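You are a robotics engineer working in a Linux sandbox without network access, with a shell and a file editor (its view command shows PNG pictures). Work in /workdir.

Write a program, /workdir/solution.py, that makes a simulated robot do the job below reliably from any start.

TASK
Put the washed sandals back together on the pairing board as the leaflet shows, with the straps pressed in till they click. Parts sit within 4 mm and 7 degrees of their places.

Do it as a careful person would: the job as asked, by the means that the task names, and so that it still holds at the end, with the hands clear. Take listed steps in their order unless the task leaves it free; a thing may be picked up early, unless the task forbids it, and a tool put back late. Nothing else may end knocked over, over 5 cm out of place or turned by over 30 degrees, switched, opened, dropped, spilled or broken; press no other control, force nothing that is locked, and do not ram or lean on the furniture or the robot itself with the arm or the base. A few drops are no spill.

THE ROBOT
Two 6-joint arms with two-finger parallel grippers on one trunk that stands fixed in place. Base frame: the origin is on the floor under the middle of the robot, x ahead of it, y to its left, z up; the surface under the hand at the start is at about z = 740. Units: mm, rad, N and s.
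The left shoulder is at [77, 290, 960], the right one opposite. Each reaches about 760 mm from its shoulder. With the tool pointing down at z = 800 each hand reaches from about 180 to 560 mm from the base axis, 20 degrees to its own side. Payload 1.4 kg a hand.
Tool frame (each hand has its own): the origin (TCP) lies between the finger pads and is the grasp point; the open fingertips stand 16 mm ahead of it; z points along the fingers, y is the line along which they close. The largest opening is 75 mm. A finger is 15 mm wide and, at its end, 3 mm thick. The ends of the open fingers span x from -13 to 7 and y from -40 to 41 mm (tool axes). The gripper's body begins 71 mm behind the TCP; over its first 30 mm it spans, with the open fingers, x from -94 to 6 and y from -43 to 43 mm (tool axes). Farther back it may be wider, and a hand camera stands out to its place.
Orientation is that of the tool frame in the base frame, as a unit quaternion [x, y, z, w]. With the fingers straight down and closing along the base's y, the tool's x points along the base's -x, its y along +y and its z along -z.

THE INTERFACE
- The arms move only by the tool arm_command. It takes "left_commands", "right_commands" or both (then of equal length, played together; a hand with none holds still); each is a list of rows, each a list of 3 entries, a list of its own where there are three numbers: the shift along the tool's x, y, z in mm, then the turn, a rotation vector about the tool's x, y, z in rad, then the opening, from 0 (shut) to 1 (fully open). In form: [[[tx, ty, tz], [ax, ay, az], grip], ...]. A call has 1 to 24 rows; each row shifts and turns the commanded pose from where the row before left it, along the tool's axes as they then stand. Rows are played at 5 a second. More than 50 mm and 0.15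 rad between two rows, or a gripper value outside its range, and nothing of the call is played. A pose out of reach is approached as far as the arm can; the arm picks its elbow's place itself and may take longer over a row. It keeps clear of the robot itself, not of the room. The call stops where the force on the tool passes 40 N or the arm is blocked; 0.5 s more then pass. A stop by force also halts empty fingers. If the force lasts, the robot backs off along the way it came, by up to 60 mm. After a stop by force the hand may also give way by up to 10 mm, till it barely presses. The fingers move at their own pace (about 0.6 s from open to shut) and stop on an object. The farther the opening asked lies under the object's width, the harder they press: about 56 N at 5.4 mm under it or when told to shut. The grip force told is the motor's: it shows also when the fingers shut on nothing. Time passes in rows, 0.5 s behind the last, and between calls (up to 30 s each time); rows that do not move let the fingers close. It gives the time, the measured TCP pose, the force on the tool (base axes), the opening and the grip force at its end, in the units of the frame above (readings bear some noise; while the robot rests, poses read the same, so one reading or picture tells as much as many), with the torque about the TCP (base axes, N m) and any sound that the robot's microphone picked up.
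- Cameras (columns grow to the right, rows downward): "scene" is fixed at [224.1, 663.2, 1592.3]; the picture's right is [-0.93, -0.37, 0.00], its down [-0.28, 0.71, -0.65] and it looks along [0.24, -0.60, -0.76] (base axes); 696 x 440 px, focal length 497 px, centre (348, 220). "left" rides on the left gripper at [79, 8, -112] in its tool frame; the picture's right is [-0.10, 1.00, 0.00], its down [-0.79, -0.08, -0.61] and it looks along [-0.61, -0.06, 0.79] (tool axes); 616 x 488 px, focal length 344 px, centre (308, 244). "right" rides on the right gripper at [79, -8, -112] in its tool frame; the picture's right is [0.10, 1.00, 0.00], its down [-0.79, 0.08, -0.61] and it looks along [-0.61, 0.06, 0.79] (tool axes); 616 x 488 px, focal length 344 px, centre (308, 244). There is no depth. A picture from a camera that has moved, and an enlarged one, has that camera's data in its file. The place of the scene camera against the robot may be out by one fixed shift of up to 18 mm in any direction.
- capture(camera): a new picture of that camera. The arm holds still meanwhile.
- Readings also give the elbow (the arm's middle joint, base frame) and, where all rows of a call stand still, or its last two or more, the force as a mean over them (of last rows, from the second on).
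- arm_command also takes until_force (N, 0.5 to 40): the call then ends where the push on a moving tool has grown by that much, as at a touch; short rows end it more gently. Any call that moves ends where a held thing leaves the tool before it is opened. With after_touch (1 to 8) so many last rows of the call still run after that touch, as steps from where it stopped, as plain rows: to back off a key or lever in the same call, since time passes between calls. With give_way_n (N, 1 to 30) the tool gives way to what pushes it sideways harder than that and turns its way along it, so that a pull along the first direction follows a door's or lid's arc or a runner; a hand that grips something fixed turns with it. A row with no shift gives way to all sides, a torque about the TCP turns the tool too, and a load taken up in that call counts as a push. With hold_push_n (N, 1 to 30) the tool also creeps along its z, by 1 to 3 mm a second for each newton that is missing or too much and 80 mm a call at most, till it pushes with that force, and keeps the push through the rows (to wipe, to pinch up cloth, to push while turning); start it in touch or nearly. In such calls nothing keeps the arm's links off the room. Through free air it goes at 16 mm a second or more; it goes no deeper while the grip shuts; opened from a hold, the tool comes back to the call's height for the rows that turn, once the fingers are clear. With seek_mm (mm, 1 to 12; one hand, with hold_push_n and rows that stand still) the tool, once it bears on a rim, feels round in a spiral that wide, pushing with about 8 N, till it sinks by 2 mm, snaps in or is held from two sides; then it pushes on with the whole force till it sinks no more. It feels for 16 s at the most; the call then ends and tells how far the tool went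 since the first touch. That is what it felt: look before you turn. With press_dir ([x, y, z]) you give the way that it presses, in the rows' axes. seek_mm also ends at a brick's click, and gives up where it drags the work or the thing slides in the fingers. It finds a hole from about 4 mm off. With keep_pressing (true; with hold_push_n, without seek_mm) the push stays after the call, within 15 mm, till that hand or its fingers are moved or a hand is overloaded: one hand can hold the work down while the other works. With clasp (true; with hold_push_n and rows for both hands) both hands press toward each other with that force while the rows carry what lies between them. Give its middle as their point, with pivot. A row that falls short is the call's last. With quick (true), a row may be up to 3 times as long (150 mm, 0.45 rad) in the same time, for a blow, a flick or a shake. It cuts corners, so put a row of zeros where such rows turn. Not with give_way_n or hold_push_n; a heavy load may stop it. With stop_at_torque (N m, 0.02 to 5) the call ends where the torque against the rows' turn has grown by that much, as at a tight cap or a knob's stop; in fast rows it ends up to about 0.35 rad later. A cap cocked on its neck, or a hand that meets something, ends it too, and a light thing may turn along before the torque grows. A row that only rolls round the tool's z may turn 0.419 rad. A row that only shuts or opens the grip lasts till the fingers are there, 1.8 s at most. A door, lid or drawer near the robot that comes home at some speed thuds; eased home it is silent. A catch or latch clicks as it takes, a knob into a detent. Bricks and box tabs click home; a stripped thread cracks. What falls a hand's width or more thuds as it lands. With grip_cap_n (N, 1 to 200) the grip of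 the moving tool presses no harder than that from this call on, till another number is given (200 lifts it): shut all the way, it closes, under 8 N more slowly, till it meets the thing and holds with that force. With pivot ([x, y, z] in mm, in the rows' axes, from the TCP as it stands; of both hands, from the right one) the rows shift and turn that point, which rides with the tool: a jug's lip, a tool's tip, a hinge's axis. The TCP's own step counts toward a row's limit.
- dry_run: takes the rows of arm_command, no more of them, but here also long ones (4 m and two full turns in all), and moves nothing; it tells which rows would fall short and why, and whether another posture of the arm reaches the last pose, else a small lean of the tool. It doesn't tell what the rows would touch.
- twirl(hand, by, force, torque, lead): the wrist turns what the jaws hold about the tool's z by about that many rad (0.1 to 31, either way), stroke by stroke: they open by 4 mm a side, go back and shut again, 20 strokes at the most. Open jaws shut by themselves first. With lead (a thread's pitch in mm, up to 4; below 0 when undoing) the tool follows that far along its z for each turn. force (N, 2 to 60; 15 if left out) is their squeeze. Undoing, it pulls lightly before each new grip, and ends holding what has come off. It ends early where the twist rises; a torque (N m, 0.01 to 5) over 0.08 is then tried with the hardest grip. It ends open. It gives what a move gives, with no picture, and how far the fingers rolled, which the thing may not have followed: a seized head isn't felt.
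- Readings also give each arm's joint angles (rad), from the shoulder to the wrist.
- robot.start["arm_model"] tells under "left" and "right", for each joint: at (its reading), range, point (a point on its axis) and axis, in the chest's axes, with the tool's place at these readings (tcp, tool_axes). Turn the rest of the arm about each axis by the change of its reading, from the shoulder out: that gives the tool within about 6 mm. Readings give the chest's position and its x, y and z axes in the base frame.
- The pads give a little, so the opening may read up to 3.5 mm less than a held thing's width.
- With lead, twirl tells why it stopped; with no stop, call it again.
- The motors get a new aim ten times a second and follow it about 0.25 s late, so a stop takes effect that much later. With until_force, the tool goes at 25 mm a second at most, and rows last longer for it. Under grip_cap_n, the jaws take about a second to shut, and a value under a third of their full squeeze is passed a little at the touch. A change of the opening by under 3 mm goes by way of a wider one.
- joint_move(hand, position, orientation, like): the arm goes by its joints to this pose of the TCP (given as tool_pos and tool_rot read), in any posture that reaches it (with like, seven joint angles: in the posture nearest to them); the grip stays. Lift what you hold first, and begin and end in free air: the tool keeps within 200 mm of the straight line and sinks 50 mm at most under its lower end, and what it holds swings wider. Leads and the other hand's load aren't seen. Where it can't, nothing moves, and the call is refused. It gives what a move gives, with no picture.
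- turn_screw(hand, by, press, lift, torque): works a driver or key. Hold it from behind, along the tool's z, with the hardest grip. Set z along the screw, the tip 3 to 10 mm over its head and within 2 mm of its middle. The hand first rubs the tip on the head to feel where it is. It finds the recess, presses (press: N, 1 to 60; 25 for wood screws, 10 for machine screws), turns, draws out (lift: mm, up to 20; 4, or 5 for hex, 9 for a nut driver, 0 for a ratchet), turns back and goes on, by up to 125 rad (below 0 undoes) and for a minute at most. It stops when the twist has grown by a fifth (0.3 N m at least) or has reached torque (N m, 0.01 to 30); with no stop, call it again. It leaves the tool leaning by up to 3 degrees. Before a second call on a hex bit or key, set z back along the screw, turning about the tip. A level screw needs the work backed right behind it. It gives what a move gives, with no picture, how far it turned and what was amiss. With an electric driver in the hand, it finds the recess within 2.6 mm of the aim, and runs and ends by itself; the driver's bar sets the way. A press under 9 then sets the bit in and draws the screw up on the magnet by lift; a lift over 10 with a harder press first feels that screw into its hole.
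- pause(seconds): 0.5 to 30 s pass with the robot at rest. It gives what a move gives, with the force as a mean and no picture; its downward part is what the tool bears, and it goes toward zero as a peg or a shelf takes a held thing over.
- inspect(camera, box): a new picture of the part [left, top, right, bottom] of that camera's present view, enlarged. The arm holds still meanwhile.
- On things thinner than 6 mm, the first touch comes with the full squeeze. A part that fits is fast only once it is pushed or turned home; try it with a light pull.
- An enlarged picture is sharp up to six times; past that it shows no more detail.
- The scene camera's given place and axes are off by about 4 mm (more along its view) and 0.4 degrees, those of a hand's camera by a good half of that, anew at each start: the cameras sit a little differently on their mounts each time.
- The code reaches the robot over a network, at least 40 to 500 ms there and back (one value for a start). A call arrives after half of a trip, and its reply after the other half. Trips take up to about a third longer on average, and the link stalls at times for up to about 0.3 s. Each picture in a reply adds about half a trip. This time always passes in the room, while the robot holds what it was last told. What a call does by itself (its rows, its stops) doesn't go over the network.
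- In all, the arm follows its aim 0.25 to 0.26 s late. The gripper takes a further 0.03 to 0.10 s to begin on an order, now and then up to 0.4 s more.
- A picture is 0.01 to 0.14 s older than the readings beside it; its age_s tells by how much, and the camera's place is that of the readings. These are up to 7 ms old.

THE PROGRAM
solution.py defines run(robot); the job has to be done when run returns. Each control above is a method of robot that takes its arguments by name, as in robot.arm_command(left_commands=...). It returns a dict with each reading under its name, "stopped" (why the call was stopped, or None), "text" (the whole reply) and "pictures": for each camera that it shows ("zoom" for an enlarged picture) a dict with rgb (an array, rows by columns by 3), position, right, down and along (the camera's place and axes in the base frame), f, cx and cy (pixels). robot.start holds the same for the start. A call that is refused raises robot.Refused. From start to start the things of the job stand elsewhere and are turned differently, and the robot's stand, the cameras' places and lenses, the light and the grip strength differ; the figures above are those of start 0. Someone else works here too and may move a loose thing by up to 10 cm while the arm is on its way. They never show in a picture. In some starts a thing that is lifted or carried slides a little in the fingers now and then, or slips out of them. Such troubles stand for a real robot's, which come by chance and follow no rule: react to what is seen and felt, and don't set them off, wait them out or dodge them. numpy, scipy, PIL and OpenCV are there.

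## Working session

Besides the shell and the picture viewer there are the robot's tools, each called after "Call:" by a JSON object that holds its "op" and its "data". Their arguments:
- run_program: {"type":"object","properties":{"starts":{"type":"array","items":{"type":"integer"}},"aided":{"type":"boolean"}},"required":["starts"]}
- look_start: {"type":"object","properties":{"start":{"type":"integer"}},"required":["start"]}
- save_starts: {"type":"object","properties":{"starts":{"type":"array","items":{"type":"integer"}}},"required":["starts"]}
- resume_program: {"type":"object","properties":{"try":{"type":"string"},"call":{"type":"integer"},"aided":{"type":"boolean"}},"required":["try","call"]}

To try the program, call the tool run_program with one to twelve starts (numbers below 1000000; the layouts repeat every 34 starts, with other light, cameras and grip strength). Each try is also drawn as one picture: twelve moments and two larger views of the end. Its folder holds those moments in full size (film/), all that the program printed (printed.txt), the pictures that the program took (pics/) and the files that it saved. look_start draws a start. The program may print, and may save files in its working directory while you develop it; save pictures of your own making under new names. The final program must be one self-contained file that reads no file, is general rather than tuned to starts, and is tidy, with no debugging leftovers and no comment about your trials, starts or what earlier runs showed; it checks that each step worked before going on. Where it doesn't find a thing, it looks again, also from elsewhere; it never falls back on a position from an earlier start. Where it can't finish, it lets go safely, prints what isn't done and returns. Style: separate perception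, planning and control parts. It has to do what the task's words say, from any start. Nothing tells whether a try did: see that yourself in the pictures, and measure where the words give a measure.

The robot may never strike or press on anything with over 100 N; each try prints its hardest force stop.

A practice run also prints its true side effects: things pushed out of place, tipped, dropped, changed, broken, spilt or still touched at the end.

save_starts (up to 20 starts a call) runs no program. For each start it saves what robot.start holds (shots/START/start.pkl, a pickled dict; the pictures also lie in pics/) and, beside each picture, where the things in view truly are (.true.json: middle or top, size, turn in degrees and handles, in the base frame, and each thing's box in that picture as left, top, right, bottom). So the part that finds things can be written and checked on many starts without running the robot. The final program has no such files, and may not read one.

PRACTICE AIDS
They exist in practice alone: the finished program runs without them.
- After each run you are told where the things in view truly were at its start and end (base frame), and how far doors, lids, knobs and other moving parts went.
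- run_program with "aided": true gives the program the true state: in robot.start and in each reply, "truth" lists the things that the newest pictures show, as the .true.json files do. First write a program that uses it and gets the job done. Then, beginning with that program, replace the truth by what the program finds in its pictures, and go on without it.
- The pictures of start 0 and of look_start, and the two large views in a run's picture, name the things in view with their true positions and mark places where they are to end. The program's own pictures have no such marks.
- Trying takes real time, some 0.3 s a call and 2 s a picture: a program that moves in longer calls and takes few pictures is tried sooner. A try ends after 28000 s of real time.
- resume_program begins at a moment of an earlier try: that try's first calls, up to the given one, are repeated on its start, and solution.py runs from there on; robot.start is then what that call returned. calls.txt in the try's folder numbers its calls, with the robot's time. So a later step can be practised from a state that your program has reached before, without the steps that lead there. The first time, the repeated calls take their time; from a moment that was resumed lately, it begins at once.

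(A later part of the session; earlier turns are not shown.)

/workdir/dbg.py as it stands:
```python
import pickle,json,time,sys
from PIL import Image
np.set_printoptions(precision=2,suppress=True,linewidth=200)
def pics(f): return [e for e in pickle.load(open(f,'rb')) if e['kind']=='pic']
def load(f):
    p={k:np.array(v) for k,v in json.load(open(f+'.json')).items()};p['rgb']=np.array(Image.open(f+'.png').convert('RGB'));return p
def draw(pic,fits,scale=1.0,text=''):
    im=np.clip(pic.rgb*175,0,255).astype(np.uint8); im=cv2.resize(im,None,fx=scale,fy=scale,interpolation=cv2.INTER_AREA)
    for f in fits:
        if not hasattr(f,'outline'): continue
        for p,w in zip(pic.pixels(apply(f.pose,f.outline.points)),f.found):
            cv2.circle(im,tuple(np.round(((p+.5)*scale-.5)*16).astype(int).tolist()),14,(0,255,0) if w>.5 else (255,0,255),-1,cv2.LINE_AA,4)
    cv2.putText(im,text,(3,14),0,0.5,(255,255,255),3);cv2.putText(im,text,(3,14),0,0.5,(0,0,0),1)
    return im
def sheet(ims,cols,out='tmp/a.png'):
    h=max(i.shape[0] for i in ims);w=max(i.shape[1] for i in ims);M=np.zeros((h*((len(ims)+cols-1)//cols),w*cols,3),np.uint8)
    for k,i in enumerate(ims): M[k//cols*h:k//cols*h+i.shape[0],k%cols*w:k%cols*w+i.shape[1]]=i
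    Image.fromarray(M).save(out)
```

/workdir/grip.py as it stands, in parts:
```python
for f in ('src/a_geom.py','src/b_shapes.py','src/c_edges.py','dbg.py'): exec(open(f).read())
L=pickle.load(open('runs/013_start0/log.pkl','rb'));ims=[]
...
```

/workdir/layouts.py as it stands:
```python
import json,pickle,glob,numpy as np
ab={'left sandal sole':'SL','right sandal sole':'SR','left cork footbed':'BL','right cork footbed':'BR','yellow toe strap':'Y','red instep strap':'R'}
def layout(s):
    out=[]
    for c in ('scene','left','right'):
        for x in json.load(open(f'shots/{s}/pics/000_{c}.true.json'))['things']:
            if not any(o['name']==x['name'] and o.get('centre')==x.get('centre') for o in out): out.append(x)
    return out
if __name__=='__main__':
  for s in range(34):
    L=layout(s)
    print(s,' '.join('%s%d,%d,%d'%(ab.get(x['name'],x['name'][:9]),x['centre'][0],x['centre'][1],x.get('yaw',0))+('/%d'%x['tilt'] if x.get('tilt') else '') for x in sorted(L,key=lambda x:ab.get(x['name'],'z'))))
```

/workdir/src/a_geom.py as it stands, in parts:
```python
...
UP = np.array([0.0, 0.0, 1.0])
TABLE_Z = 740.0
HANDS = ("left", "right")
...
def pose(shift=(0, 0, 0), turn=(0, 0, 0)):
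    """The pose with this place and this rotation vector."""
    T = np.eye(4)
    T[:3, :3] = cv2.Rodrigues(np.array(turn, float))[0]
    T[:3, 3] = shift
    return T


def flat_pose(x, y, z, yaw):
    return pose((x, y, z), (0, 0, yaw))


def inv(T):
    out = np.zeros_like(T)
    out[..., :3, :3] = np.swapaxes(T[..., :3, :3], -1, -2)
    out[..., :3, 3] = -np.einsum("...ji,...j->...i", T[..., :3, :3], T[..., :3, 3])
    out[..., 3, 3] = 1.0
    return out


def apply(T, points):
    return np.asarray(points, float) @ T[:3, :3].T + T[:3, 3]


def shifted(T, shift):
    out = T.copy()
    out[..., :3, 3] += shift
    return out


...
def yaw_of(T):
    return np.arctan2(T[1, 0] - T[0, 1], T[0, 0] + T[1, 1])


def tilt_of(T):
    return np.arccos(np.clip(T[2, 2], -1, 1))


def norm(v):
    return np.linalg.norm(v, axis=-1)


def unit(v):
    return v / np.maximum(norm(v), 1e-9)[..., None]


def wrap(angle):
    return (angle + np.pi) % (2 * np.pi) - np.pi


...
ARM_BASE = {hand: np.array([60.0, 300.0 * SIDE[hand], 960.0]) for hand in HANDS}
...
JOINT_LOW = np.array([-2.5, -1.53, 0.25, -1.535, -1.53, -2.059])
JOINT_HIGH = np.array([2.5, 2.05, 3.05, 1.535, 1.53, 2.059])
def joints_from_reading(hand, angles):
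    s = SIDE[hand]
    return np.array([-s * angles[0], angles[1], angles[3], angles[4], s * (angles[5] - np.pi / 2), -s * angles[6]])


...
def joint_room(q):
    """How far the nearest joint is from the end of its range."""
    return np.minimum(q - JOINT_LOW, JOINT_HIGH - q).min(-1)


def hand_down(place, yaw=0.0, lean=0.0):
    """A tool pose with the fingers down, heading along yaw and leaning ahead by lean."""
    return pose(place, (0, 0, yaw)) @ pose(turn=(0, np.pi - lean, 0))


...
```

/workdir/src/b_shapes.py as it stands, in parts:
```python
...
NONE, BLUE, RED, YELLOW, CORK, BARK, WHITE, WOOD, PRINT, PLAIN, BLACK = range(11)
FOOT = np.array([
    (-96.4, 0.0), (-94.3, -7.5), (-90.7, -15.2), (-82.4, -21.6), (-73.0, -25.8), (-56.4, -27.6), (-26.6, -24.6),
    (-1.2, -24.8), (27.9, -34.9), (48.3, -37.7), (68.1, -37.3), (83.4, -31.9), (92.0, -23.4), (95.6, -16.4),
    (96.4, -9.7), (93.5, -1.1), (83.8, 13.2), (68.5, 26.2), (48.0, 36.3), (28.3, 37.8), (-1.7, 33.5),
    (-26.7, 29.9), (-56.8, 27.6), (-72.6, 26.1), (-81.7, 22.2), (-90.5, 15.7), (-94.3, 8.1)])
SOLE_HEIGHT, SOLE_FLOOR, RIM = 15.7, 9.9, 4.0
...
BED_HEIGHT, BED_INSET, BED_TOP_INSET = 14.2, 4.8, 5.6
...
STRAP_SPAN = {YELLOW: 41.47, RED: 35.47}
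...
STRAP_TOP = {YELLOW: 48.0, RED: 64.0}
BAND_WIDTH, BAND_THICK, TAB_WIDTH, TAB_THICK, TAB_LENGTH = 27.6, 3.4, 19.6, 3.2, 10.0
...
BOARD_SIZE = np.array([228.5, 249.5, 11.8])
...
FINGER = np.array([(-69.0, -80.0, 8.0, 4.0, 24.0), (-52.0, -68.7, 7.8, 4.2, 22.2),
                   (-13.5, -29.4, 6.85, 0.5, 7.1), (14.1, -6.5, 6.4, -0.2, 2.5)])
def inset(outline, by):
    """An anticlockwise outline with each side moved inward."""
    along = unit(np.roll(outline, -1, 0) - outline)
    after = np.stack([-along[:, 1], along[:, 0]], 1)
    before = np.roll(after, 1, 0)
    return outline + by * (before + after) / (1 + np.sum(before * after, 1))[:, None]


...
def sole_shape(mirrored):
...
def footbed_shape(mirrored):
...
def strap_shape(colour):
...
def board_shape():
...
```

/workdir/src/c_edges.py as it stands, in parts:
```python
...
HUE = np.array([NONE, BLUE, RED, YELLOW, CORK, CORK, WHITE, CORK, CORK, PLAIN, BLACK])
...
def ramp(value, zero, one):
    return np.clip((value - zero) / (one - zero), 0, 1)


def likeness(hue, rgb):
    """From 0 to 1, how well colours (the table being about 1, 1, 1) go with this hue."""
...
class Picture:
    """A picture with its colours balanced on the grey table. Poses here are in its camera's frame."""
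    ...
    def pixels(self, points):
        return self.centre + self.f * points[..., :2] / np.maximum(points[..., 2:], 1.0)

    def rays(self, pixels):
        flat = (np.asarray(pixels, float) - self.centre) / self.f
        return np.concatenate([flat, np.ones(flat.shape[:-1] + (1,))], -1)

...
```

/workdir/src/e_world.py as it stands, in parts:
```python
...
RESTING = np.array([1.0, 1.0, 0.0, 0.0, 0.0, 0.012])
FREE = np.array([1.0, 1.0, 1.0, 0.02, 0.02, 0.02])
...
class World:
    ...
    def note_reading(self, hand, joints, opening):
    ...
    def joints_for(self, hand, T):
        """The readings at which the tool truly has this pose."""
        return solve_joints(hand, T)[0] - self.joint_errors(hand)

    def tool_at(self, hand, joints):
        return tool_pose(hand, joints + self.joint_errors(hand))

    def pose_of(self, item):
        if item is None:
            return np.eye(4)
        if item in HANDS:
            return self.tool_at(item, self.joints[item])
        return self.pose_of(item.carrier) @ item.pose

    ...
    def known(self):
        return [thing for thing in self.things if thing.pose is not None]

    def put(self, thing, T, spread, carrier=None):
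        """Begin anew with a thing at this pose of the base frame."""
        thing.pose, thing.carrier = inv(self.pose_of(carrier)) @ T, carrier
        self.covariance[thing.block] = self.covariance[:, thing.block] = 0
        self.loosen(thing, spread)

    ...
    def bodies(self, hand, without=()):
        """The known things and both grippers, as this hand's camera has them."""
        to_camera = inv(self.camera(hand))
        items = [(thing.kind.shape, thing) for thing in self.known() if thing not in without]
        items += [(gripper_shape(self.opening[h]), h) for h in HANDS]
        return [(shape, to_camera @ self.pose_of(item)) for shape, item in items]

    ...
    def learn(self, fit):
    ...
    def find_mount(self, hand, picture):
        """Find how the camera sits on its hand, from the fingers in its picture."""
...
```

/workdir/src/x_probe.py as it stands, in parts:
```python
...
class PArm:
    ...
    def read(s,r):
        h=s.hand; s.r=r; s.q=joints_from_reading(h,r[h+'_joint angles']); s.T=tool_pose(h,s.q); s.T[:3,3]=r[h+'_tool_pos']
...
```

View /workdir/tmp/a.png

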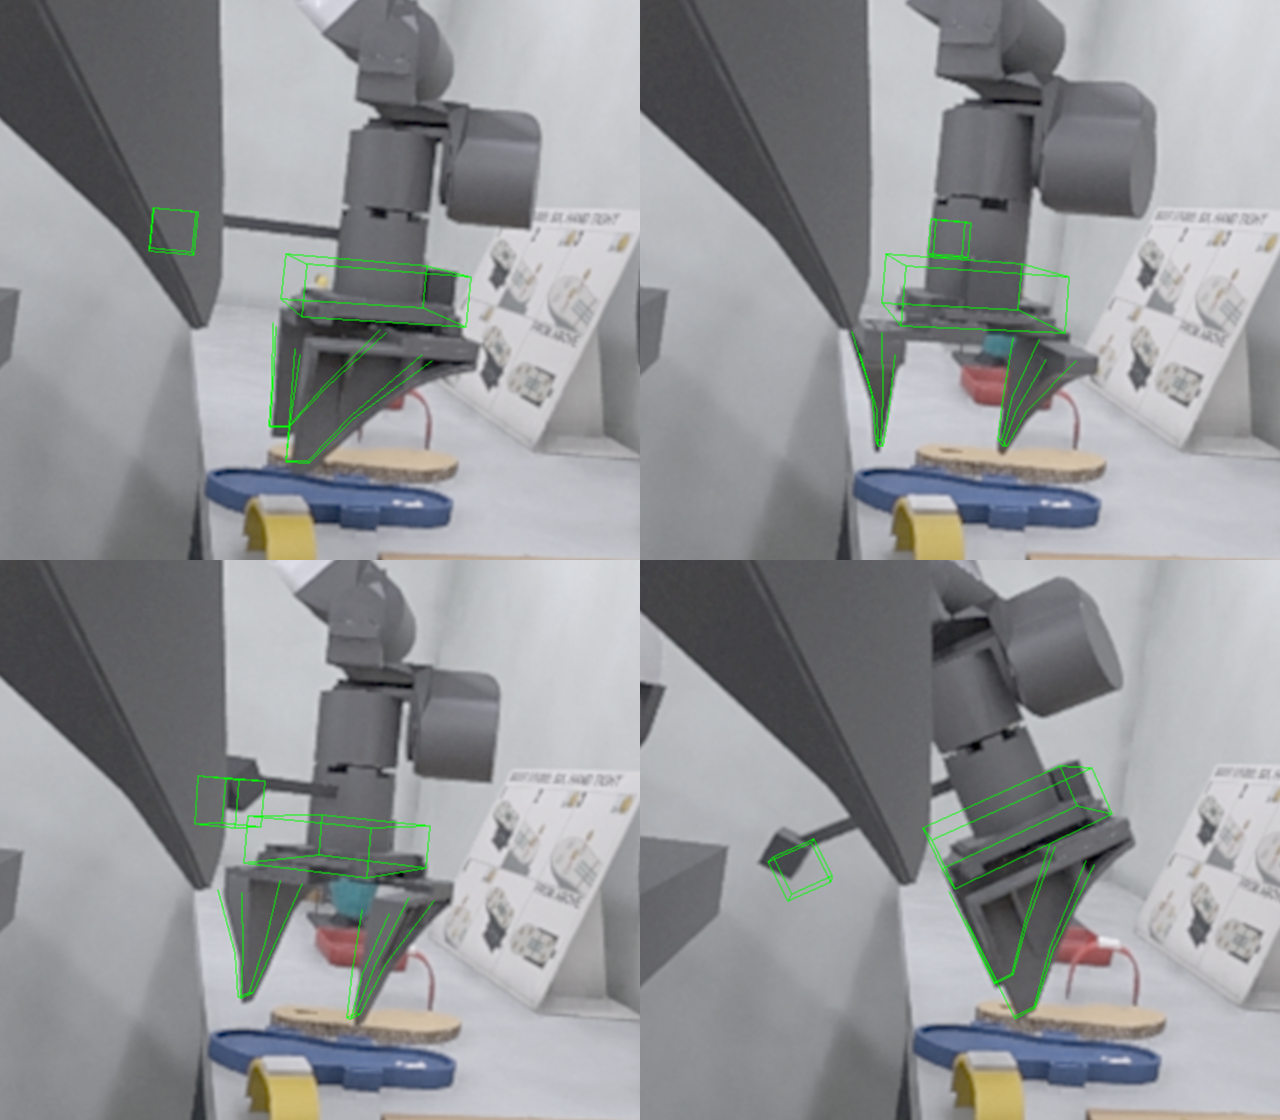

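```bash
cd /workdir && cat > src/f_plan.py <<'EOF'
# ======================================================================================
# Planning: how each sort of part may be gripped.
# ======================================================================================

FULL_OPENING = 75.0
FINGERTIP = np.array([(6.4, 0.0, 15.0), (-6.5, 0.0, 15.0)])
HALF_TURN = pose(turn=(0, 0, np.pi))
ON_ITS_SIDE = pose((0, 0, BAND_WIDTH / 2), (0, -np.pi / 2, 0))


def grasp_from_above(x, y, top, depth, yaw, lean):
    """The tool's pose with the fingertips about x, y and reaching so deep below a top."""
    T = hand_down((0, 0, 0), yaw, lean)
    return shifted(T, (*((x, y) - apply(T, (3 * lean, 0, 11))[:2]), top - depth - apply(T, FINGERTIP)[:, 2].min()))


def flat_grasps(outline, top, depth, mirrored, stations):
    """Grasps across a sole or a footbed, as (tool pose, width, cost)."""
    inner, outer = outline[:15], outline[:13:-1]
    for x, cost in stations:
        right, left = (np.interp([x - 5, x + 5], *flank.T) for flank in (inner, outer))
        middle = (left + right) / (-2 if mirrored else 2)
        for turn in (0, np.pi):
            for lean in np.radians(np.arange(0, 46, 5)):
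                yaw = np.arctan2(middle[1] - middle[0], 10) + turn
                yield grasp_from_above(x, middle.mean(), top, depth, yaw, lean), np.mean(left - right), cost + 2 * lean ** 2


def strap_grasps(colour):
    """Grasps of a standing strap, across its width at the pad."""
    for yaw in (np.pi / 2, -np.pi / 2):
        for cant in np.radians([0, 5, -5, 10, -10, 15, -15, 22, -22]):
            for lean in np.radians(np.arange(-14, 64, 7)):
                T = pose(turn=(0, 0, yaw)) @ pose(turn=(cant, 0, 0)) @ hand_down((0, 0, 0), 0, lean)
                T = shifted(T, (0, 0, STRAP_TOP[colour] - 4) - apply(T, (-2, 0, 2)))
                yield T, BAND_WIDTH + 8 * abs(cant), 1.2 * lean ** 2 + 3 * abs(cant) + 14 * cant ** 2


def side_grasps(colour):
    """Grasps of a strap that lies on its side: at the pad to move it, slanting at a leg to stand it up."""
    to_strap = inv(ON_ITS_SIDE)
    for yaw in (np.pi / 2, -np.pi / 2):
        for lean in np.radians([0, 12, 24, 36]):
            yield to_strap @ grasp_from_above(4 - STRAP_TOP[colour], 0, BAND_WIDTH, 15, yaw, lean), 9.0, lean
    for side in (1, -1):
        for lean in np.radians([46, 50]):
            slope = side * (0.11 if colour == YELLOW else 0.04)
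            yield to_strap @ grasp_from_above(-13, side * (STRAP_SPAN[colour] - 1), BAND_WIDTH, 15, slope, lean), 4.5, 0.0


class Kind:
    """One sort of thing: its shape, the hue it is found by, and the turns that leave it the same."""

    def __init__(self, shape, hue, grasps=(), lying_grasps=(), twins=()):
        self.shape, self.hue, self.twins = shape, hue, [np.eye(4), *twins]
        self.grasps, self.lying_grasps = list(grasps), list(lying_grasps)
        self.middle = (shape.corners.min(0) + shape.corners.max(0)) / 2


BOARD = Kind(board_shape(), CORK)
SOLES = {side: Kind(sole_shape(side == "right"), BLUE, flat_grasps(FOOT, SOLE_HEIGHT, 9.0, side == "right", [(-48, 0)]))
         for side in HANDS}
BEDS = {side: Kind(footbed_shape(side == "right"), CORK, flat_grasps(
    inset(FOOT, BED_INSET), BED_HEIGHT, 8.5, side == "right", [(-18, 0), (-36, 0.3), (-55, 0.8), (38, 2.5)])) for side in HANDS}
STRAPS = {colour: Kind(strap_shape(colour), colour, strap_grasps(colour), side_grasps(colour), [HALF_TURN])
          for colour in (YELLOW, RED)}


# ======================================================================================
# Planning: room for the hand, which grasp by which arm, and the way there.
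# ======================================================================================

# Counted from the middle of the board: the table's front edge, the foot of the leaflets,
# the free lanes beside the middle leaflet, and where the neighbours' things begin.
TABLE_EDGE, LEAFLET_FOOT, LANE, NEIGHBOURS = -220.0, 141.0, (212.0, 428.0), 545.0
LEAFLET_SLOPE, LEAFLET_HEIGHT = 2.0, 290.0
CELL, GRID_CORNER, GRID_SIZE = 3.0, np.array([-100.0, -960.0]), (380, 640)


def hand_points(opening):
    """Points strewn over the fingers' ends, and over the rest of the hand with its camera."""
    def section(z):
        x0, x1, y0, y1 = (np.interp(z, FINGER[:, 0], FINGER[:, k]) for k in (1, 2, 3, 4))
        return [(x, side * (opening / 2 + y1), z) for side in (1, -1) for x in np.linspace(x0, x1, 2 + int((x1 - x0) / 30))]

    half = max(52.0, opening / 2 + 24)
    plate = [(x, y, z) for x in np.linspace(-94, 8, 4) for y in np.linspace(-half, half, 4) for z in (-55, -85)]
    camera = [(87 + x, y, -122 + z) for x, z in ((17, 0), (12, 12), (0, 17), (-17, 0), (-45, 6)) for y in (-20, 20)]
    motor = [(-44 + x, y, -190) for x, y in ((32, 0), (0, 32), (-32, 0), (0, -32))]
    return np.array(section(15) + section(4) + section(-8)), np.array(section(-22) + section(-38) + plate + camera + motor)


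def spread_over(poses, points):
    return np.einsum("...ij,kj->...ki", poses[..., :3, :3], points, optimize=True) + poses[..., None, :3, 3]


class Ground:
    """How high things stand at each spot of the table, widened by three margins."""

    def __init__(self, world, without=()):
        self.board = world.pose_of(world.things[0])[:3, 3]
        x, y = (GRID_CORNER - self.board[:2])[:, None, None] + CELL * np.indices(GRID_SIZE)
        height = np.clip((x - LEAFLET_FOOT + 8) * LEAFLET_SLOPE, 0, LEAFLET_HEIGHT)
        height *= (np.abs(y) < LANE[0]) | (np.abs(y) > LANE[1])
        height = (TABLE_Z + height).astype(np.float32)
        faces = [face for thing in world.known() if thing not in without for face in
                 apply(world.pose_of(thing), thing.kind.shape.faces[thing.kind.shape.paints != PLAIN])]
        for face in sorted(faces, key=lambda face: face[:, 2].max()):
            corners = np.round((face[:, 1::-1] - GRID_CORNER[::-1]) / CELL).astype(np.int32)
            cv2.fillConvexPoly(height, corners, float(face[:, 2].max()))
        self.heights = [cv2.dilate(height, cv2.getStructuringElement(cv2.MORPH_ELLIPSE, (n, n))) for n in (3, 7, 13)]

    def gaps(self, points, margin):
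        cells = np.round((points[..., :2] - GRID_CORNER) / CELL).astype(int).clip(0, np.array(GRID_SIZE) - 1)
        return points[..., 2] - self.heights[margin][cells[..., 0], cells[..., 1]]

    def crowding(self, poses, opening):
        """For each tool pose, a cost for coming near to things; it is infinite for touching them."""
        tips, body = (spread_over(poses, points) for points in hand_points(opening))
        touching = (self.gaps(tips, 0).min(-1) < 1) | (self.gaps(body, 1).min(-1) < 6) | (body[..., 0].min(-1) < 110)
        cost = 1.5 * (self.gaps(tips, 1).min(-1) < 1) + 2 * ramp(self.gaps(body, 2).min(-1), 25, 5)
        return np.where(touching, np.inf, cost)

    def free_places(self, kind, rest, chance, most=700):
        """Poses on the bare table where a part could be put down."""
        spots = np.mgrid[TABLE_EDGE + 40:150:22, -NEIGHBOURS:NEIGHBOURS:22, 0:1].reshape(3, -1).T + (*self.board[:2], TABLE_Z)
        rest = shifted(rest, -apply(rest, kind.middle) * (1, 1, 0))
        poses = np.tile([pose(turn=yaw * UP) @ rest for yaw in np.arange(24) * np.pi / 12], (len(spots), 1, 1))
        poses = shifted(poses, np.repeat(spots, 24, 0))
        points = spread_over(poses, np.unique(np.round(kind.shape.corners / 12) * 12, axis=0))
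        bare = points[..., 2] - self.gaps(points, 2) < TABLE_Z + 1
        x, y = np.moveaxis(points[..., :2] - self.board[:2], -1, 0)
        poses = poses[np.all(bare & (x > TABLE_EDGE + 15) & (np.abs(y) < NEIGHBOURS - 40), 1)]
        return chance.permutation(poses)[:most]


def strain(joints):
    """A cost for postures near the limits of the arm; it is infinite beyond what is safe."""
    room, elbow = joint_room(joints), joints[..., 2]
    return np.where((room < 0.07) | (elbow < 0.52), np.inf, 2 * ramp(room, 0.3, 0.07) ** 2 + 3 * ramp(elbow, 1.1, 0.52) ** 2)


class Transfer:
    """One carry: this hand takes a part with this grasp and brings it to this pose."""

    def __init__(self, cost, hand, grasp, goal, final):
        self.cost, self.hand, self.goal, self.final = cost, hand, goal, final
        self.grasp, self.width = grasp[:2]
        self.opening = wide_enough(self.width)


def wide_enough(width):
    return min(FULL_OPENING, 6 * round(width / 6) + 20)


class Planner:
    """Plans for one part, among the other things as they stand now."""

    def __init__(self, world, thing, chance):
        self.world, self.thing, self.chance = world, thing, chance
        self.ground = Ground(world, [thing])

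    def tool_costs(self, hand, poses, opening):
        """For each tool pose, the cost of getting there from straight above."""
        cost = sum(strain(self.world.joints_for(hand, shifted(poses, rise * UP))) for rise in (0, 28)) / 2
        reached = np.isfinite(cost)
        if reached.any():
            cost[reached] += self.ground.crowding(poses[reached], opening)
        return cost

    def grasp_costs(self, hand, poses, grasps):
        """A table of costs, with a row for each pose of the part and a column for each grasp."""
        columns = [self.tool_costs(hand, poses @ G, wide_enough(width)) + cost / 2 for G, width, cost in grasps]
        return np.reshape(columns, (len(grasps), len(poses))).T

    def transfer(self, goals, goal_costs, whim=0.0):
        """The first carry on the cheapest way to one of the goals, straight or by way of the table."""
        kind, here = self.thing.kind, self.world.pose_of(self.thing)
        lying = tilt_of(here) > 0.8
        grasps, rest = (kind.lying_grasps, ON_ITS_SIDE) if lying else (kind.grasps, np.eye(4))
        if lying:
            goals = self.ground.free_places(kind, pose(turn=(0, -0.1, 0)), self.chance)
            goal_costs = norm(goals[:, :2, 3] - self.ground.board[:2] + (120, 0)) / 200
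        takes, puts, plans = {}, {}, []
        for hand in HANDS:
            takes[hand] = self.grasp_costs(hand, here[None], grasps)[0] + whim * self.chance.random(len(grasps))
            table = self.grasp_costs(hand, goals, grasps) + goal_costs[:, None]
            puts[hand] = table.min(0, initial=np.inf)
            for k in np.flatnonzero(np.isfinite(takes[hand] + puts[hand])):
                plans.append(Transfer(takes[hand][k] + puts[hand][k], hand, grasps[k], goals[table[:, k].argmin()], not lying))
        if min([plan.cost for plan in plans], default=np.inf) > 4:
            plans += self.stopovers(grasps, rest, takes, puts)
        return min(plans, key=lambda plan: plan.cost, default=None)

    def stopovers(self, grasps, rest, takes, puts):
        places = self.ground.free_places(self.thing.kind, rest, self.chance)

        def table(hand, costs):
            best = [k for k in np.argsort(costs)[:30] if np.isfinite(costs[k])]
            return best, self.grasp_costs(hand, places, [grasps[k] for k in best]) + costs[best]

        onward = np.hstack([table(hand, puts[hand])[1] for hand in HANDS]).min(1, initial=30.0)
        onward += 4 + norm(places[:, :2, 3] - self.ground.board[:2] + (60, 0)) / 300
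        for hand in HANDS:
            best, costs = table(hand, takes[hand])
            costs += onward[:, None]
            if np.isfinite(costs).any():
                place, k = np.unravel_index(costs.argmin(), costs.shape)
                yield Transfer(costs[place, k], hand, grasps[best[k]], places[place], False)

    def raised(self, hand, T, rise, back=0.0):
        """Joints for a tool pose lifted and drawn back, leaning outward as far as the arm needs it."""
        out = unit((T[:3, 3] - ARM_BASE[hand]) * (1, 1, 0))
        leans = np.arange(0, 0.8, 0.04)
        poses = np.array([pose(turn=lean * np.cross(out, UP)) @ T for lean in leans])
        poses[:, :3, 3] = T[:3, 3] + rise * UP - back * out
        joints = self.world.joints_for(hand, poses)
        best = np.argmin(np.minimum(strain(joints), 50 - 100 * joint_room(joints)) + 14 * leans)
        return joints[best].clip(JOINT_LOW + (0.05, 0.05, 0.25, 0.05, 0.05, 0.05), JOINT_HIGH - 0.05)

    def route(self, hand, goal):
        """Corners of a low way to these joints that is clear of things and keeps a load over the table."""
        world = self.world
        points, start = np.vstack(hand_points(FULL_OPENING)), world.joints[hand]
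        loaded = self.thing is not None and self.thing.carrier == hand
        if loaded:
            points = np.vstack([points, apply(self.thing.pose, np.vstack([self.thing.kind.shape.corners, self.thing.kind.middle]))])

        def trouble(corners):
            poses = np.array([world.tool_at(hand, q) for a, b in zip(corners, corners[1:])
                              for q in np.linspace(a, b, 2 + int(np.abs(b - a).max() / 0.035))])
            swept = spread_over(poses, points)
            cost = np.maximum(18 - self.ground.gaps(swept, 2).min(1), 0) + 20 * np.maximum(3 - self.ground.gaps(swept, 0).min(1), 0)
            cost += np.maximum(100 - swept[..., 0].min(1), 0)
            if loaded:
                cost += 0.1 * np.maximum(self.ground.board[0] + TABLE_EDGE + 30 - swept[:, -1, 0], 0)
            return cost.sum() + 0.03 * norm(np.diff(poses[:, :3, 3], axis=0)).sum()

        here, there = world.pose_of(hand), world.tool_at(hand, goal)
        ways = [[goal]]
        for rise in (0, 25, 50, 85, 130):
            first, last = self.raised(hand, here, rise), self.raised(hand, there, rise)
            halfway = world.tool_at(hand, (first + last) / 2)
            ways += [[first, goal], [last, goal], [first, last, goal]]
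            ways += [[first, self.raised(hand, halfway, 10, back), last, goal] for back in (-50, 60)]
            ways += [[first, self.raised(hand, here, rise, back), self.raised(hand, there, rise, back / 3), last, goal]
                     for back in (70, 160)]
            ways += [[first, self.raised(hand, there, rise, back), last, goal] for back in (70, 160)]
        return min(ways, key=lambda way: trouble([start] + way) + 0.3 * len(way))


EOF
cat > plantest.py <<'EOF'
for f in ('src/a_geom.py','src/b_shapes.py','src/c_edges.py','src/e_world.py','src/f_plan.py','dbg.py'): exec(open(f).read())
w=World([('board',BOARD),('SL',SOLES['left']),('SR',SOLES['right']),('BL',BEDS['left']),('BR',BEDS['right']),('Y',STRAPS[YELLOW]),('Y',STRAPS[YELLOW]),('R',STRAPS[RED]),('R',STRAPS[RED])])
T=w.things;rng=np.random.default_rng(0)
for bx in (460,510,560):
  for by in (0,50,100,-131):
    for t in T:t.pose=None
    w.put(T[0],flat_pose(bx,by,751.8,0),FREE);line='%d %d: '%(bx,by)
    for k in range(1,9):
        t=T[k];s=1 if k%2 else -1
        g=flat_pose(bx+[0,0,40.9,-18][(k-1)//2],by+58.2*s,751.8+[0,9.9,5.7,5.7][(k-1)//2],0)
        p=Planner(w,t,rng);G=t.kind.grasps
        c=np.array([p.grasp_costs(h,shifted(g,5*UP)[None],G)[0]+np.array([x[2] for x in G])/2 for h in HANDS])
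        if k in (3,4): line+='(x%.1f)'%c[k%2].min()
        h,i=np.unravel_index(c.argmin(),c.shape);M=G[i][0]
        line+='%s %s %.1f l%d c%d | '%(t.name,HANDS[h][0],c.min(),np.degrees(np.arctan2(-M[2,0],-M[2,2])).round(),np.degrees(np.arcsin(M[2,1])).round())
        w.put(t,g,FREE)
    print(line)
EOF
python3 plantest.py
```

```text
460 0: SL l 0.0 l0 c0 | SR r 0.0 l0 c0 | (x0.4)BL l 0.0 l5 c0 | (x0.4)BR r 0.0 l5 c0 | Y l 0.2 l21 c0 | Y r 0.2 l21 c0 | R l 0.0 l0 c0 | R r 0.0 l0 c0 | 
460 50: SL l 0.0 l0 c0 | SR r 0.0 l5 c0 | (x0.8)BL l 0.0 l0 c0 | (x0.1)BR r 0.1 l10 c0 | Y l 0.1 l14 c0 | Y r 0.4 l28 c0 | R l 0.0 l0 c0 | R r 0.1 l14 c0 | 
460 100: SL l 0.0 l0 c0 | SR l 0.0 l0 c0 | (x1.5)BL l 0.0 l0 c0 | (x0.0)BR l 0.0 l5 c0 | Y l 0.0 l0 c0 | Y l 0.3 l21 c0 | R l 0.0 l0 c0 | R l 0.0 l7 c0 | 
460 -131: SL r 0.0 l0 c0 | SR r 0.0 l0 c0 | (x0.0)BL r 0.0 l5 c0 | (x2.8)BR r 0.0 l0 c0 | Y r 0.2 l21 c0 | Y r 0.0 l0 c0 | R r 0.0 l0 c0 | R r 0.0 l0 c0 | 
510 0: SL l 0.0 l5 c0 | SR r 0.0 l5 c0 | (x0.7)BL l 0.1 l15 c0 | (x0.7)BR r 0.1 l15 c0 | Y l 0.9 l35 c5 | Y r 0.9 l35 c-5 | R l 0.2 l21 c0 | R r 0.2 l21 c0 | 
510 50: SL l 0.0 l0 c0 | SR r 0.1 l15 c0 | (x1.2)BL l 0.1 l10 c0 | (x0.4)BR r 0.3 l20 c0 | Y l 0.4 l-14 c0 | Y r 1.1 l49 c0 | R l 0.0 l7 c0 | R r 0.3 l28 c0 | 
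510 100: SL l 0.0 l0 c0 | SR l 0.1 l10 c0 | (x2.4)BL l 0.0 l5 c0 | (x0.2)BR l 0.2 l15 c0 | Y l 0.2 l-14 c0 | Y l 0.9 l35 c5 | R l 0.0 l0 c0 | R l 0.2 l21 c0 | 
510 -131: SL r 0.0 l5 c0 | SR r 0.0 l0 c0 | (x0.1)BL r 0.1 l10 c0 | (xinf)BR r 0.0 l5 c0 | Y r 0.8 l42 c0 | Y r 0.2 l-14 c0 | R r 0.1 l14 c0 | R r 0.0 l0 c0 | 
560 0: SL l 0.2 l20 c0 | SR r 0.2 l20 c0 | (x1.1)BL l 0.4 l25 c0 | (x1.1)BR r 0.4 l25 c0 | Y l 2.2 l49 c10 | Y r 2.2 l49 c-10 | R l 0.7 l42 c0 | R r 0.7 l42 c0 | 
560 50: SL l 0.1 l10 c0 | SR r 0.4 l25 c0 | (x1.8)BL l 0.2 l20 c0 | (x0.7)BR r 0.6 l30 c0 | Y l 1.9 l-14 c-15 | Y r 2.5 l56 c-10 | R l 0.3 l-14 c0 | R r 0.9 l49 c0 | 
560 100: SL l 0.1 l10 c0 | SR l 0.2 l20 c0 | (xinf)BL l 0.1 l15 c0 | (x0.4)BR l 0.4 l25 c0 | Y l 1.5 l-14 c-10 | Y l 2.6 l35 c15 | R l 0.1 l-14 c0 | R l 0.9 l35 c5 | 
560 -131: SL r 0.1 l15 c0 | SR r 0.0 l5 c0 | (x0.4)BL r 0.4 l20 c0 | (xinf)BR r 0.1 l15 c0 | Y r 2.2 l49 c-10 | Y r 1.4 l-14 c10 | R r 0.7 l42 c0 | R r 0.1 l-7 c0 | 
```

```bash
cd /workdir && git init -q 2>/dev/null; mv src/e_world.py src/d_world.py && cat > src/e_find.py <<'EOF'
# ======================================================================================
# Perception: finding things whose place is not known, by their colour and outline.
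# ======================================================================================

def sketch(picture, bodies):
    """A rough drawing of bodies, the later over the earlier: each pixel's hue and which body it shows."""
    canvas = np.zeros((*picture.size[::-1], 2), np.uint8)
    for index, (shape, T) in enumerate(bodies):
        faces = apply(T, shape.faces)
        front = np.flatnonzero((np.sum(shape.normals @ T[:3, :3].T * faces[:, 0], 1) < 0) & (faces[..., 2].min(1) > 10))
        front = front[np.argsort(-norm(faces[front].mean(1)))]
        for corners, paint in zip(np.round(picture.pixels(faces[front]) * 8).astype(np.int32), shape.paints[front]):
            cv2.fillConvexPoly(canvas, corners, (int(HUE[paint]), index + 1), shift=3)
    return canvas[..., 0], canvas[..., 1].astype(int) - 1


def grown(mask, by):
    return cv2.dilate(mask.astype(np.uint8), np.ones((2 * by + 1, 2 * by + 1), np.uint8)) > 0


class Search:
    """Looks through one picture for things that have gone from their place, and for those that are missing."""

    def __init__(self, world, hand, picture):
        self.world, self.hand, self.picture = world, hand, picture

    def forget_what_has_gone(self, things):
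        known = self.world.known()
        hues, which = sketch(self.picture, self.world.bodies(self.hand))
        in_sight = ~grown(which >= len(known), 12)
        for index, thing in enumerate(known):
            patch = (which == index) & (hues == thing.kind.hue) & in_sight
            if thing in things and self.area(patch.sum(), self.world.pose_of(thing)[:3, 3]) > 0.6 * thing.kind.area:
                if likeness(thing.kind.hue, self.picture.rgb[patch]).mean() < 0.35:
                    thing.pose = None

    def find_missing(self):
        board = self.world.things[0]
        if board.pose is None:
            self.find_one([board])
        if board.pose is not None:
            for hue in (BLUE, YELLOW, RED, CORK):
                while self.find_one([thing for thing in self.world.things if thing.pose is None and thing.kind.hue == hue]):
                    pass

    def area(self, count, point):
        """The size in square mm of so many pixels at this point."""
        seen = apply(inv(self.world.camera(self.hand)), point)
        return count * seen[2] ** 3 / norm(seen) / self.picture.f ** 2

    def point_at(self, pixel, height):
        camera = self.world.camera(self.hand)
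        ray = camera[:3, :3] @ self.picture.rays(pixel)
        return camera[:3, 3] + ray * (height - camera[2, 3]) / min(ray[2], -0.01)

    def on_the_bench(self, point):
        board = self.world.things[0]
        if board.pose is None:
            return 300 < point[0] < 720 and abs(point[1]) < 330
        x, y = point[:2] - board.pose[:2, 3]
        return TABLE_EDGE - 40 < x < LEAFLET_FOOT + (200 if abs(y) > LANE[0] - 30 else 40) and abs(y) < NEIGHBOURS + 80

    def find_one(self, things):
        if not things:
            return False
        kind = things[0].kind
        hues, which = sketch(self.picture, self.world.bodies(self.hand))
        hidden = grown((which >= len(self.world.known())) | (hues == kind.hue), 4)
        clues = np.where(hidden, 0, 2 * likeness(kind.hue, self.picture.rgb) - 1).astype(np.float32)
        coloured = cv2.morphologyEx((clues > 0).astype(np.uint8), cv2.MORPH_OPEN, np.ones((4, 4), np.uint8))
        _, _, stats, middles = cv2.connectedComponentsWithStats(coloured)
        patches = [(count, self.point_at(middle, TABLE_Z + kind.height / 2)) for count, middle in zip(stats[1:, 4], middles[1:])]
        patches = [(self.area(count, point), point) for count, point in patches if self.on_the_bench(point)]
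        for area, point in sorted(patches, key=lambda patch: -patch[0])[:4]:
            if area > 0.2 * kind.area and self.identify(things, point, clues):
                return True
        return False

    def slide(self, kind, T, clues):
        """Slide a guess to where its outline covers the most of its colour: that area, and the pose there."""
        drawn = sketch(self.picture, [(kind.shape, inv(self.world.camera(self.hand)) @ T)])[0] == kind.hue
        left, top, width, height = cv2.boundingRect(drawn.astype(np.uint8))
        if width * height == 0:
            return 0.0, T
        reach = int(0.45 * max(width, height)) + 4
        window = np.pad(clues, reach)[top:top + height + 2 * reach, left:left + width + 2 * reach]
        scores = cv2.matchTemplate(window, drawn[top:top + height, left:left + width].astype(np.float32), cv2.TM_CCORR)
        _, best, _, place = cv2.minMaxLoc(scores)
        middle = apply(T, kind.middle)
        pixel = self.picture.pixels(apply(inv(self.world.camera(self.hand)), middle))
        return self.area(best, middle), shifted(T, self.point_at(pixel + place - reach, middle[2]) - middle)

    def identify(self, things, point, clues):
        """Try each of the things in every turn about this point, and keep the one whose edges the picture shows."""
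        guesses = []
        for thing in {thing.kind: thing for thing in things[::-1]}.values():
            for rest in thing.kind.rests:
                T = shifted(rest, (*(point - apply(rest, thing.kind.middle))[:2], TABLE_Z))
                guesses.append((*self.slide(thing.kind, T, clues), thing))
        trials = []
        for area, T, thing in sorted(guesses, key=lambda guess: -guess[0])[:5]:
            if area > 0.3 * thing.kind.area:
                T = self.slide(thing.kind, T, clues)[1]
                for T, spread in self.ways_to_lie(thing, T):
                    fit = self.try_out(thing, T, spread)
                    trials.append((fit.share * (fit.count >= 14) * area ** 0.5 - spread[2] / 8, fit, thing, T, spread))
                    thing.pose = None
        if not trials:
            return False
        _, fit, thing, T, spread = max(trials, key=lambda trial: trial[0])
        if fit.share < 0.7 or fit.count < 14:
            return False
        self.world.learn(self.try_out(thing, T, spread))
        return True

    def ways_to_lie(self, thing, T):
        """Flat on the table, or partly on another thing if one is that near."""
        yield T, 8 * RESTING
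        corners = apply(T, thing.kind.shape.corners)
        for other in self.world.known():
            reach = np.abs(apply(inv(self.world.pose_of(other)), corners) - other.kind.middle)[:, :2]
            if np.all(reach < np.ptp(other.kind.shape.corners, axis=0)[:2] / 2, 1).any():
                yield T, np.array([10, 10, 12, 0.15, 0.15, 0.1])
                return

    def try_out(self, thing, T, spread):
        self.world.put(thing, T, spread)
        return self.world.fit(self.hand, self.picture, thing)


EOF
python3 - <<'EOF'
s=open('/workdir/src/f_plan.py').read()
a=s.index('class Kind:');b=s.index('# =====',a)
s=s[:a]+'''def turned(rest, yaws):
    return [pose(turn=yaw * UP) @ rest for yaw in yaws]


class Kind:
    """One sort of thing: its shape, the hue and area it is found by, how it may lie and be gripped.

    `twins` are the turns that leave it the same.
    """

    def __init__(self, shape, hue, area, rests, grasps=(), lying_grasps=(), twins=()):
        self.shape, self.hue, self.area, self.rests, self.twins = shape, hue, area, rests, [np.eye(4), *twins]
        self.grasps, self.lying_grasps = list(grasps), list(lying_grasps)
        self.middle, self.height = (shape.corners.min(0) + shape.corners.max(0)) / 2, np.ptp(shape.corners[:, 2])


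BOARD = Kind(board_shape(), CORK, 45000, turned(pose(BOARD_SIZE[2] * UP), (-0.12, 0, 0.12)))
SOLES = {side: Kind(sole_shape(side == "right"), BLUE, 11500, turned(np.eye(4), YAWS),
                    flat_grasps(FOOT, SOLE_HEIGHT, 9.0, side == "right", SOLE_STATIONS)) for side in HANDS}
BEDS = {side: Kind(footbed_shape(side == "right"), CORK, 8500, turned(np.eye(4), YAWS),
                   flat_grasps(inset(FOOT, BED_INSET), BED_HEIGHT, 8.5, side == "right", BED_STATIONS)) for side in HANDS}
STRAPS = {colour: Kind(strap_shape(colour), colour, 1500, turned(np.eye(4), YAWS[:12]) + turned(ON_ITS_SIDE, YAWS),
                       strap_grasps(colour), side_grasps(colour), [HALF_TURN]) for colour in (YELLOW, RED)}


'''+s[b:]
s=s.replace("ON_ITS_SIDE = pose(","""YAWS = np.arange(24) * np.pi / 12
# Where along a sole or a footbed it may be gripped, each place with its cost.
SOLE_STATIONS = [(-48, 0.0)]
BED_STATIONS = [(-18, 0.0), (-36, 0.3), (-55, 0.8), (38, 2.5)]
ON_ITS_SIDE = pose(""",1)
s=s.replace("[pose(turn=yaw * UP) @ rest for yaw in np.arange(24) * np.pi / 12]","turned(rest, YAWS)")
open('/workdir/src/f_plan.py','w').write(s)
EOF
cat > base.py <<'EOF'
import glob
for f in sorted(glob.glob('src/[a-g]_*.py'))+['dbg.py']: exec(compile(open(f).read(),f,'exec'))
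def mkworld(): return World([('board',BOARD),('SL',SOLES['left']),('SR',SOLES['right']),('BL',BEDS['left']),('BR',BEDS['right']),('Y',STRAPS[YELLOW]),('Y',STRAPS[YELLOW]),('R',STRAPS[RED]),('R',STRAPS[RED])])
EOF
cat > findtest.py <<'EOF'
exec(open('base.py').read())
from layouts import layout,ab
ims=[]
for s in eval(sys.argv[1]):
    d=pickle.load(open(f'shots/{s}/start.pkl','rb'));w=mkworld();t0=time.time()
    for h in HANDS: w.note_reading(h,joints_from_reading(h,d[h+'_joint angles']),75)
    P={h:Picture(d['pictures'][h]) for h in HANDS}
    for h in HANDS: w.find_mount(h,P[h])
    for h in HANDS: Search(w,h,P[h]).find_missing()
    line=''
    for t in w.known():
        T=w.pose_of(t);c=apply(T,t.kind.middle)
        if t.name=='board': line+='board %d %d %.1f '%(*c[:2],np.degrees(yaw_of(T)));continue
        x=min([x for x in layout(s) if ab.get(x['name'])==t.name],key=lambda x:norm(c-x['centre']))
        e=np.degrees(wrap((yaw_of(T)-np.radians(x['yaw']))*len(t.kind.twins))/len(t.kind.twins));dd=norm(c-x['centre'])
        line+=('%s '%t.name if dd<7 and abs(e)<4 else '%s(%d,%d)!! '%(t.name,dd,e))
    print(s,line,'%.1fs'%(time.time()-t0))
    for h in HANDS:
        im=np.clip(P[h].rgb*175,0,255).astype(np.uint8);wh=sketch(P[h],w.bodies(h))[1].astype(np.uint8)
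        im[cv2.morphologyEx(wh,cv2.MORPH_GRADIENT,np.ones((2,2),np.uint8))>0]=(0,255,0);ims.append(cv2.resize(im[:400],None,fx=.65,fy=.65,interpolation=cv2.INTER_AREA))
sheet(ims[:16],4)
EOF
python3 findtest.py "range(40)"
```

```text
0 board 553 -1 -2.0 SL SR(10,-1)!! BL(16,-2)!! BR(8,-2)!! Y Y R(12,-1)!!  2.7s
1 board 575 -65 -5.6 SL(43,-5)!! SR(13,-5)!! BL(26,-5)!! Y(20,-5)!! Y(6,-5)!! R(60,-8)!!  1.9s
2 board 450 94 -3.5 SL(9,-3)!! SR(19,-3)!! BL Y(7,-3)!! Y R(18,-3)!!  2.9s
3 board 456 -51 -1.8 SL SR(7,-1)!! BL(24,2)!! BR(11,-1)!! Y Y(9,2)!!  3.0s
4 board 558 -100 -1.1 SL(15,-1)!! SR BL BR(8,0)!! Y Y R R(7,0)!!  3.1s
5 board 547 10 0.6 SL SR(9,0)!! BL(11,1)!! BR(19,0)!! Y(12,0)!! Y(7,1)!! R  2.9s
6 board 452 -6 -0.9 SL SR(9,0)!! BL BR Y Y R(15,-3)!! R  2.3s
7 board 559 -48 1.0 SL SR BL(8,-1)!! BR Y Y(11,-1)!! R(9,1)!!  2.7s
8  0.1s
9 board 505 101 0.4 SR BL(7,0)!! Y Y R  2.0s
10 board 513 71 5.3 SL(19,4)!! SR(29,4)!! BL(31,7)!! BR(30,4)!! Y(17,6)!! Y(14,5)!!  2.4s
11 board 510 56 2.2 SL(7,1)!! SR(13,2)!! BL(13,0)!! Y Y(12,0)!! R(25,1)!!  2.4s
12 board 555 51 0.1 SL SR BL(15,0)!! BR Y Y R  3.4s
13 board 511 53 0.6 SL SR(11,-2)!! BL BR Y  2.7s
14 board 561 6 0.1 SL(9,0)!! SR(7,0)!! BL(31,1)!! BR(10,0)!! Y(7,0)!! Y R(80,0)!! R(25,1)!!  2.5s
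15 board 489 -16 -3.5 SL(11,-3)!! SR BL(11,-1)!! BR(13,-3)!! Y Y R  2.6s
16  0.1s
17 board 460 -48 -0.7 SL(22,3)!! SR BL(15,3)!! Y Y R(36,3)!!  2.0s
18 board 499 -59 -2.2 SL SR(19,-1)!! BL(9,-2)!! Y R(12,-2)!!  2.0s
19 board 503 -96 -0.6 SL SR Y Y R R(7,0)!!  2.3s
20 board 452 96 -0.8 SL SR(8,-1)!! BL(24,-2)!! BR Y(7,-1)!! Y(5,-4)!! R R(9,0)!!  3.3s
21  0.1s
22 board 553 -95 0.9 Y R  1.2s
23 board 559 55 -0.6 SL(8,-1)!! SR BL(25,-3)!! BR(11,-1)!! Y Y(7,0)!! R(11,0)!!  2.7s
24 board 517 -10 -3.1 SL(23,-3)!! SR(11,-3)!! BL(14,-2)!! Y Y  2.2s
25 board 461 -47 3.9 SL(18,4)!! SR(21,3)!! BL(13,3)!! BR(23,3)!! Y(13,2)!! Y(10,0)!! R(12,3)!!  2.3s
26 board 510 9 0.3 SL(10,0)!! SR(9,0)!! BL BR(10,0)!! Y(7,0)!! Y(8,0)!!  2.4s
27 board 450 42 -0.6 SL(7,0)!! SR(10,0)!! BL(9,1)!! BR Y(9,0)!! Y(8,0)!! R R(13,4)!!  2.9s
28 board 553 45 -0.4 SR BL BR Y(6,-4)!! Y R R  2.5s
29  0.1s
30  0.1s
31 board 505 -55 0.2 SL SR BR Y Y(7,2)!! R(15,3)!!  2.7s
32 board 493 -60 -1.2 SL(14,-1)!! SR(21,-1)!! BL(6,-6)!! BR(10,-1)!! Y(14,-1)!! Y(11,-1)!!  2.3s
33 board 450 43 -2.1 SL SR(16,-1)!! BL(7,0)!! BR(8,-2)!! Y(9,-1)!! Y R(21,-2)!!  2.9s
34 board 551 -5 -2.6 SL SR(15,-1)!! BL(9,-2)!! BR(9,-2)!! Y Y  3.1s
35 board 569 -63 -4.9 SL(35,-5)!! SR(13,-4)!! BL(26,-4)!! Y(14,-4)!! Y  2.1s
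36 board 448 96 -2.9 SL SR(18,-3)!! BL Y(8,-3)!! Y R(12,-2)!!  3.1s
37 board 461 -48 -0.7 SL(7,0)!! SR BL(16,3)!! Y Y  2.4s
38 board 557 -98 -1.2 SL(8,-1)!! SR BL(21,-1)!! BR(11,0)!! Y Y R  2.5s
39 board 558 -5 -0.2 SL SR(8,0)!! BL(28,3)!! BR Y Y(17,0)!!  2.5s
```

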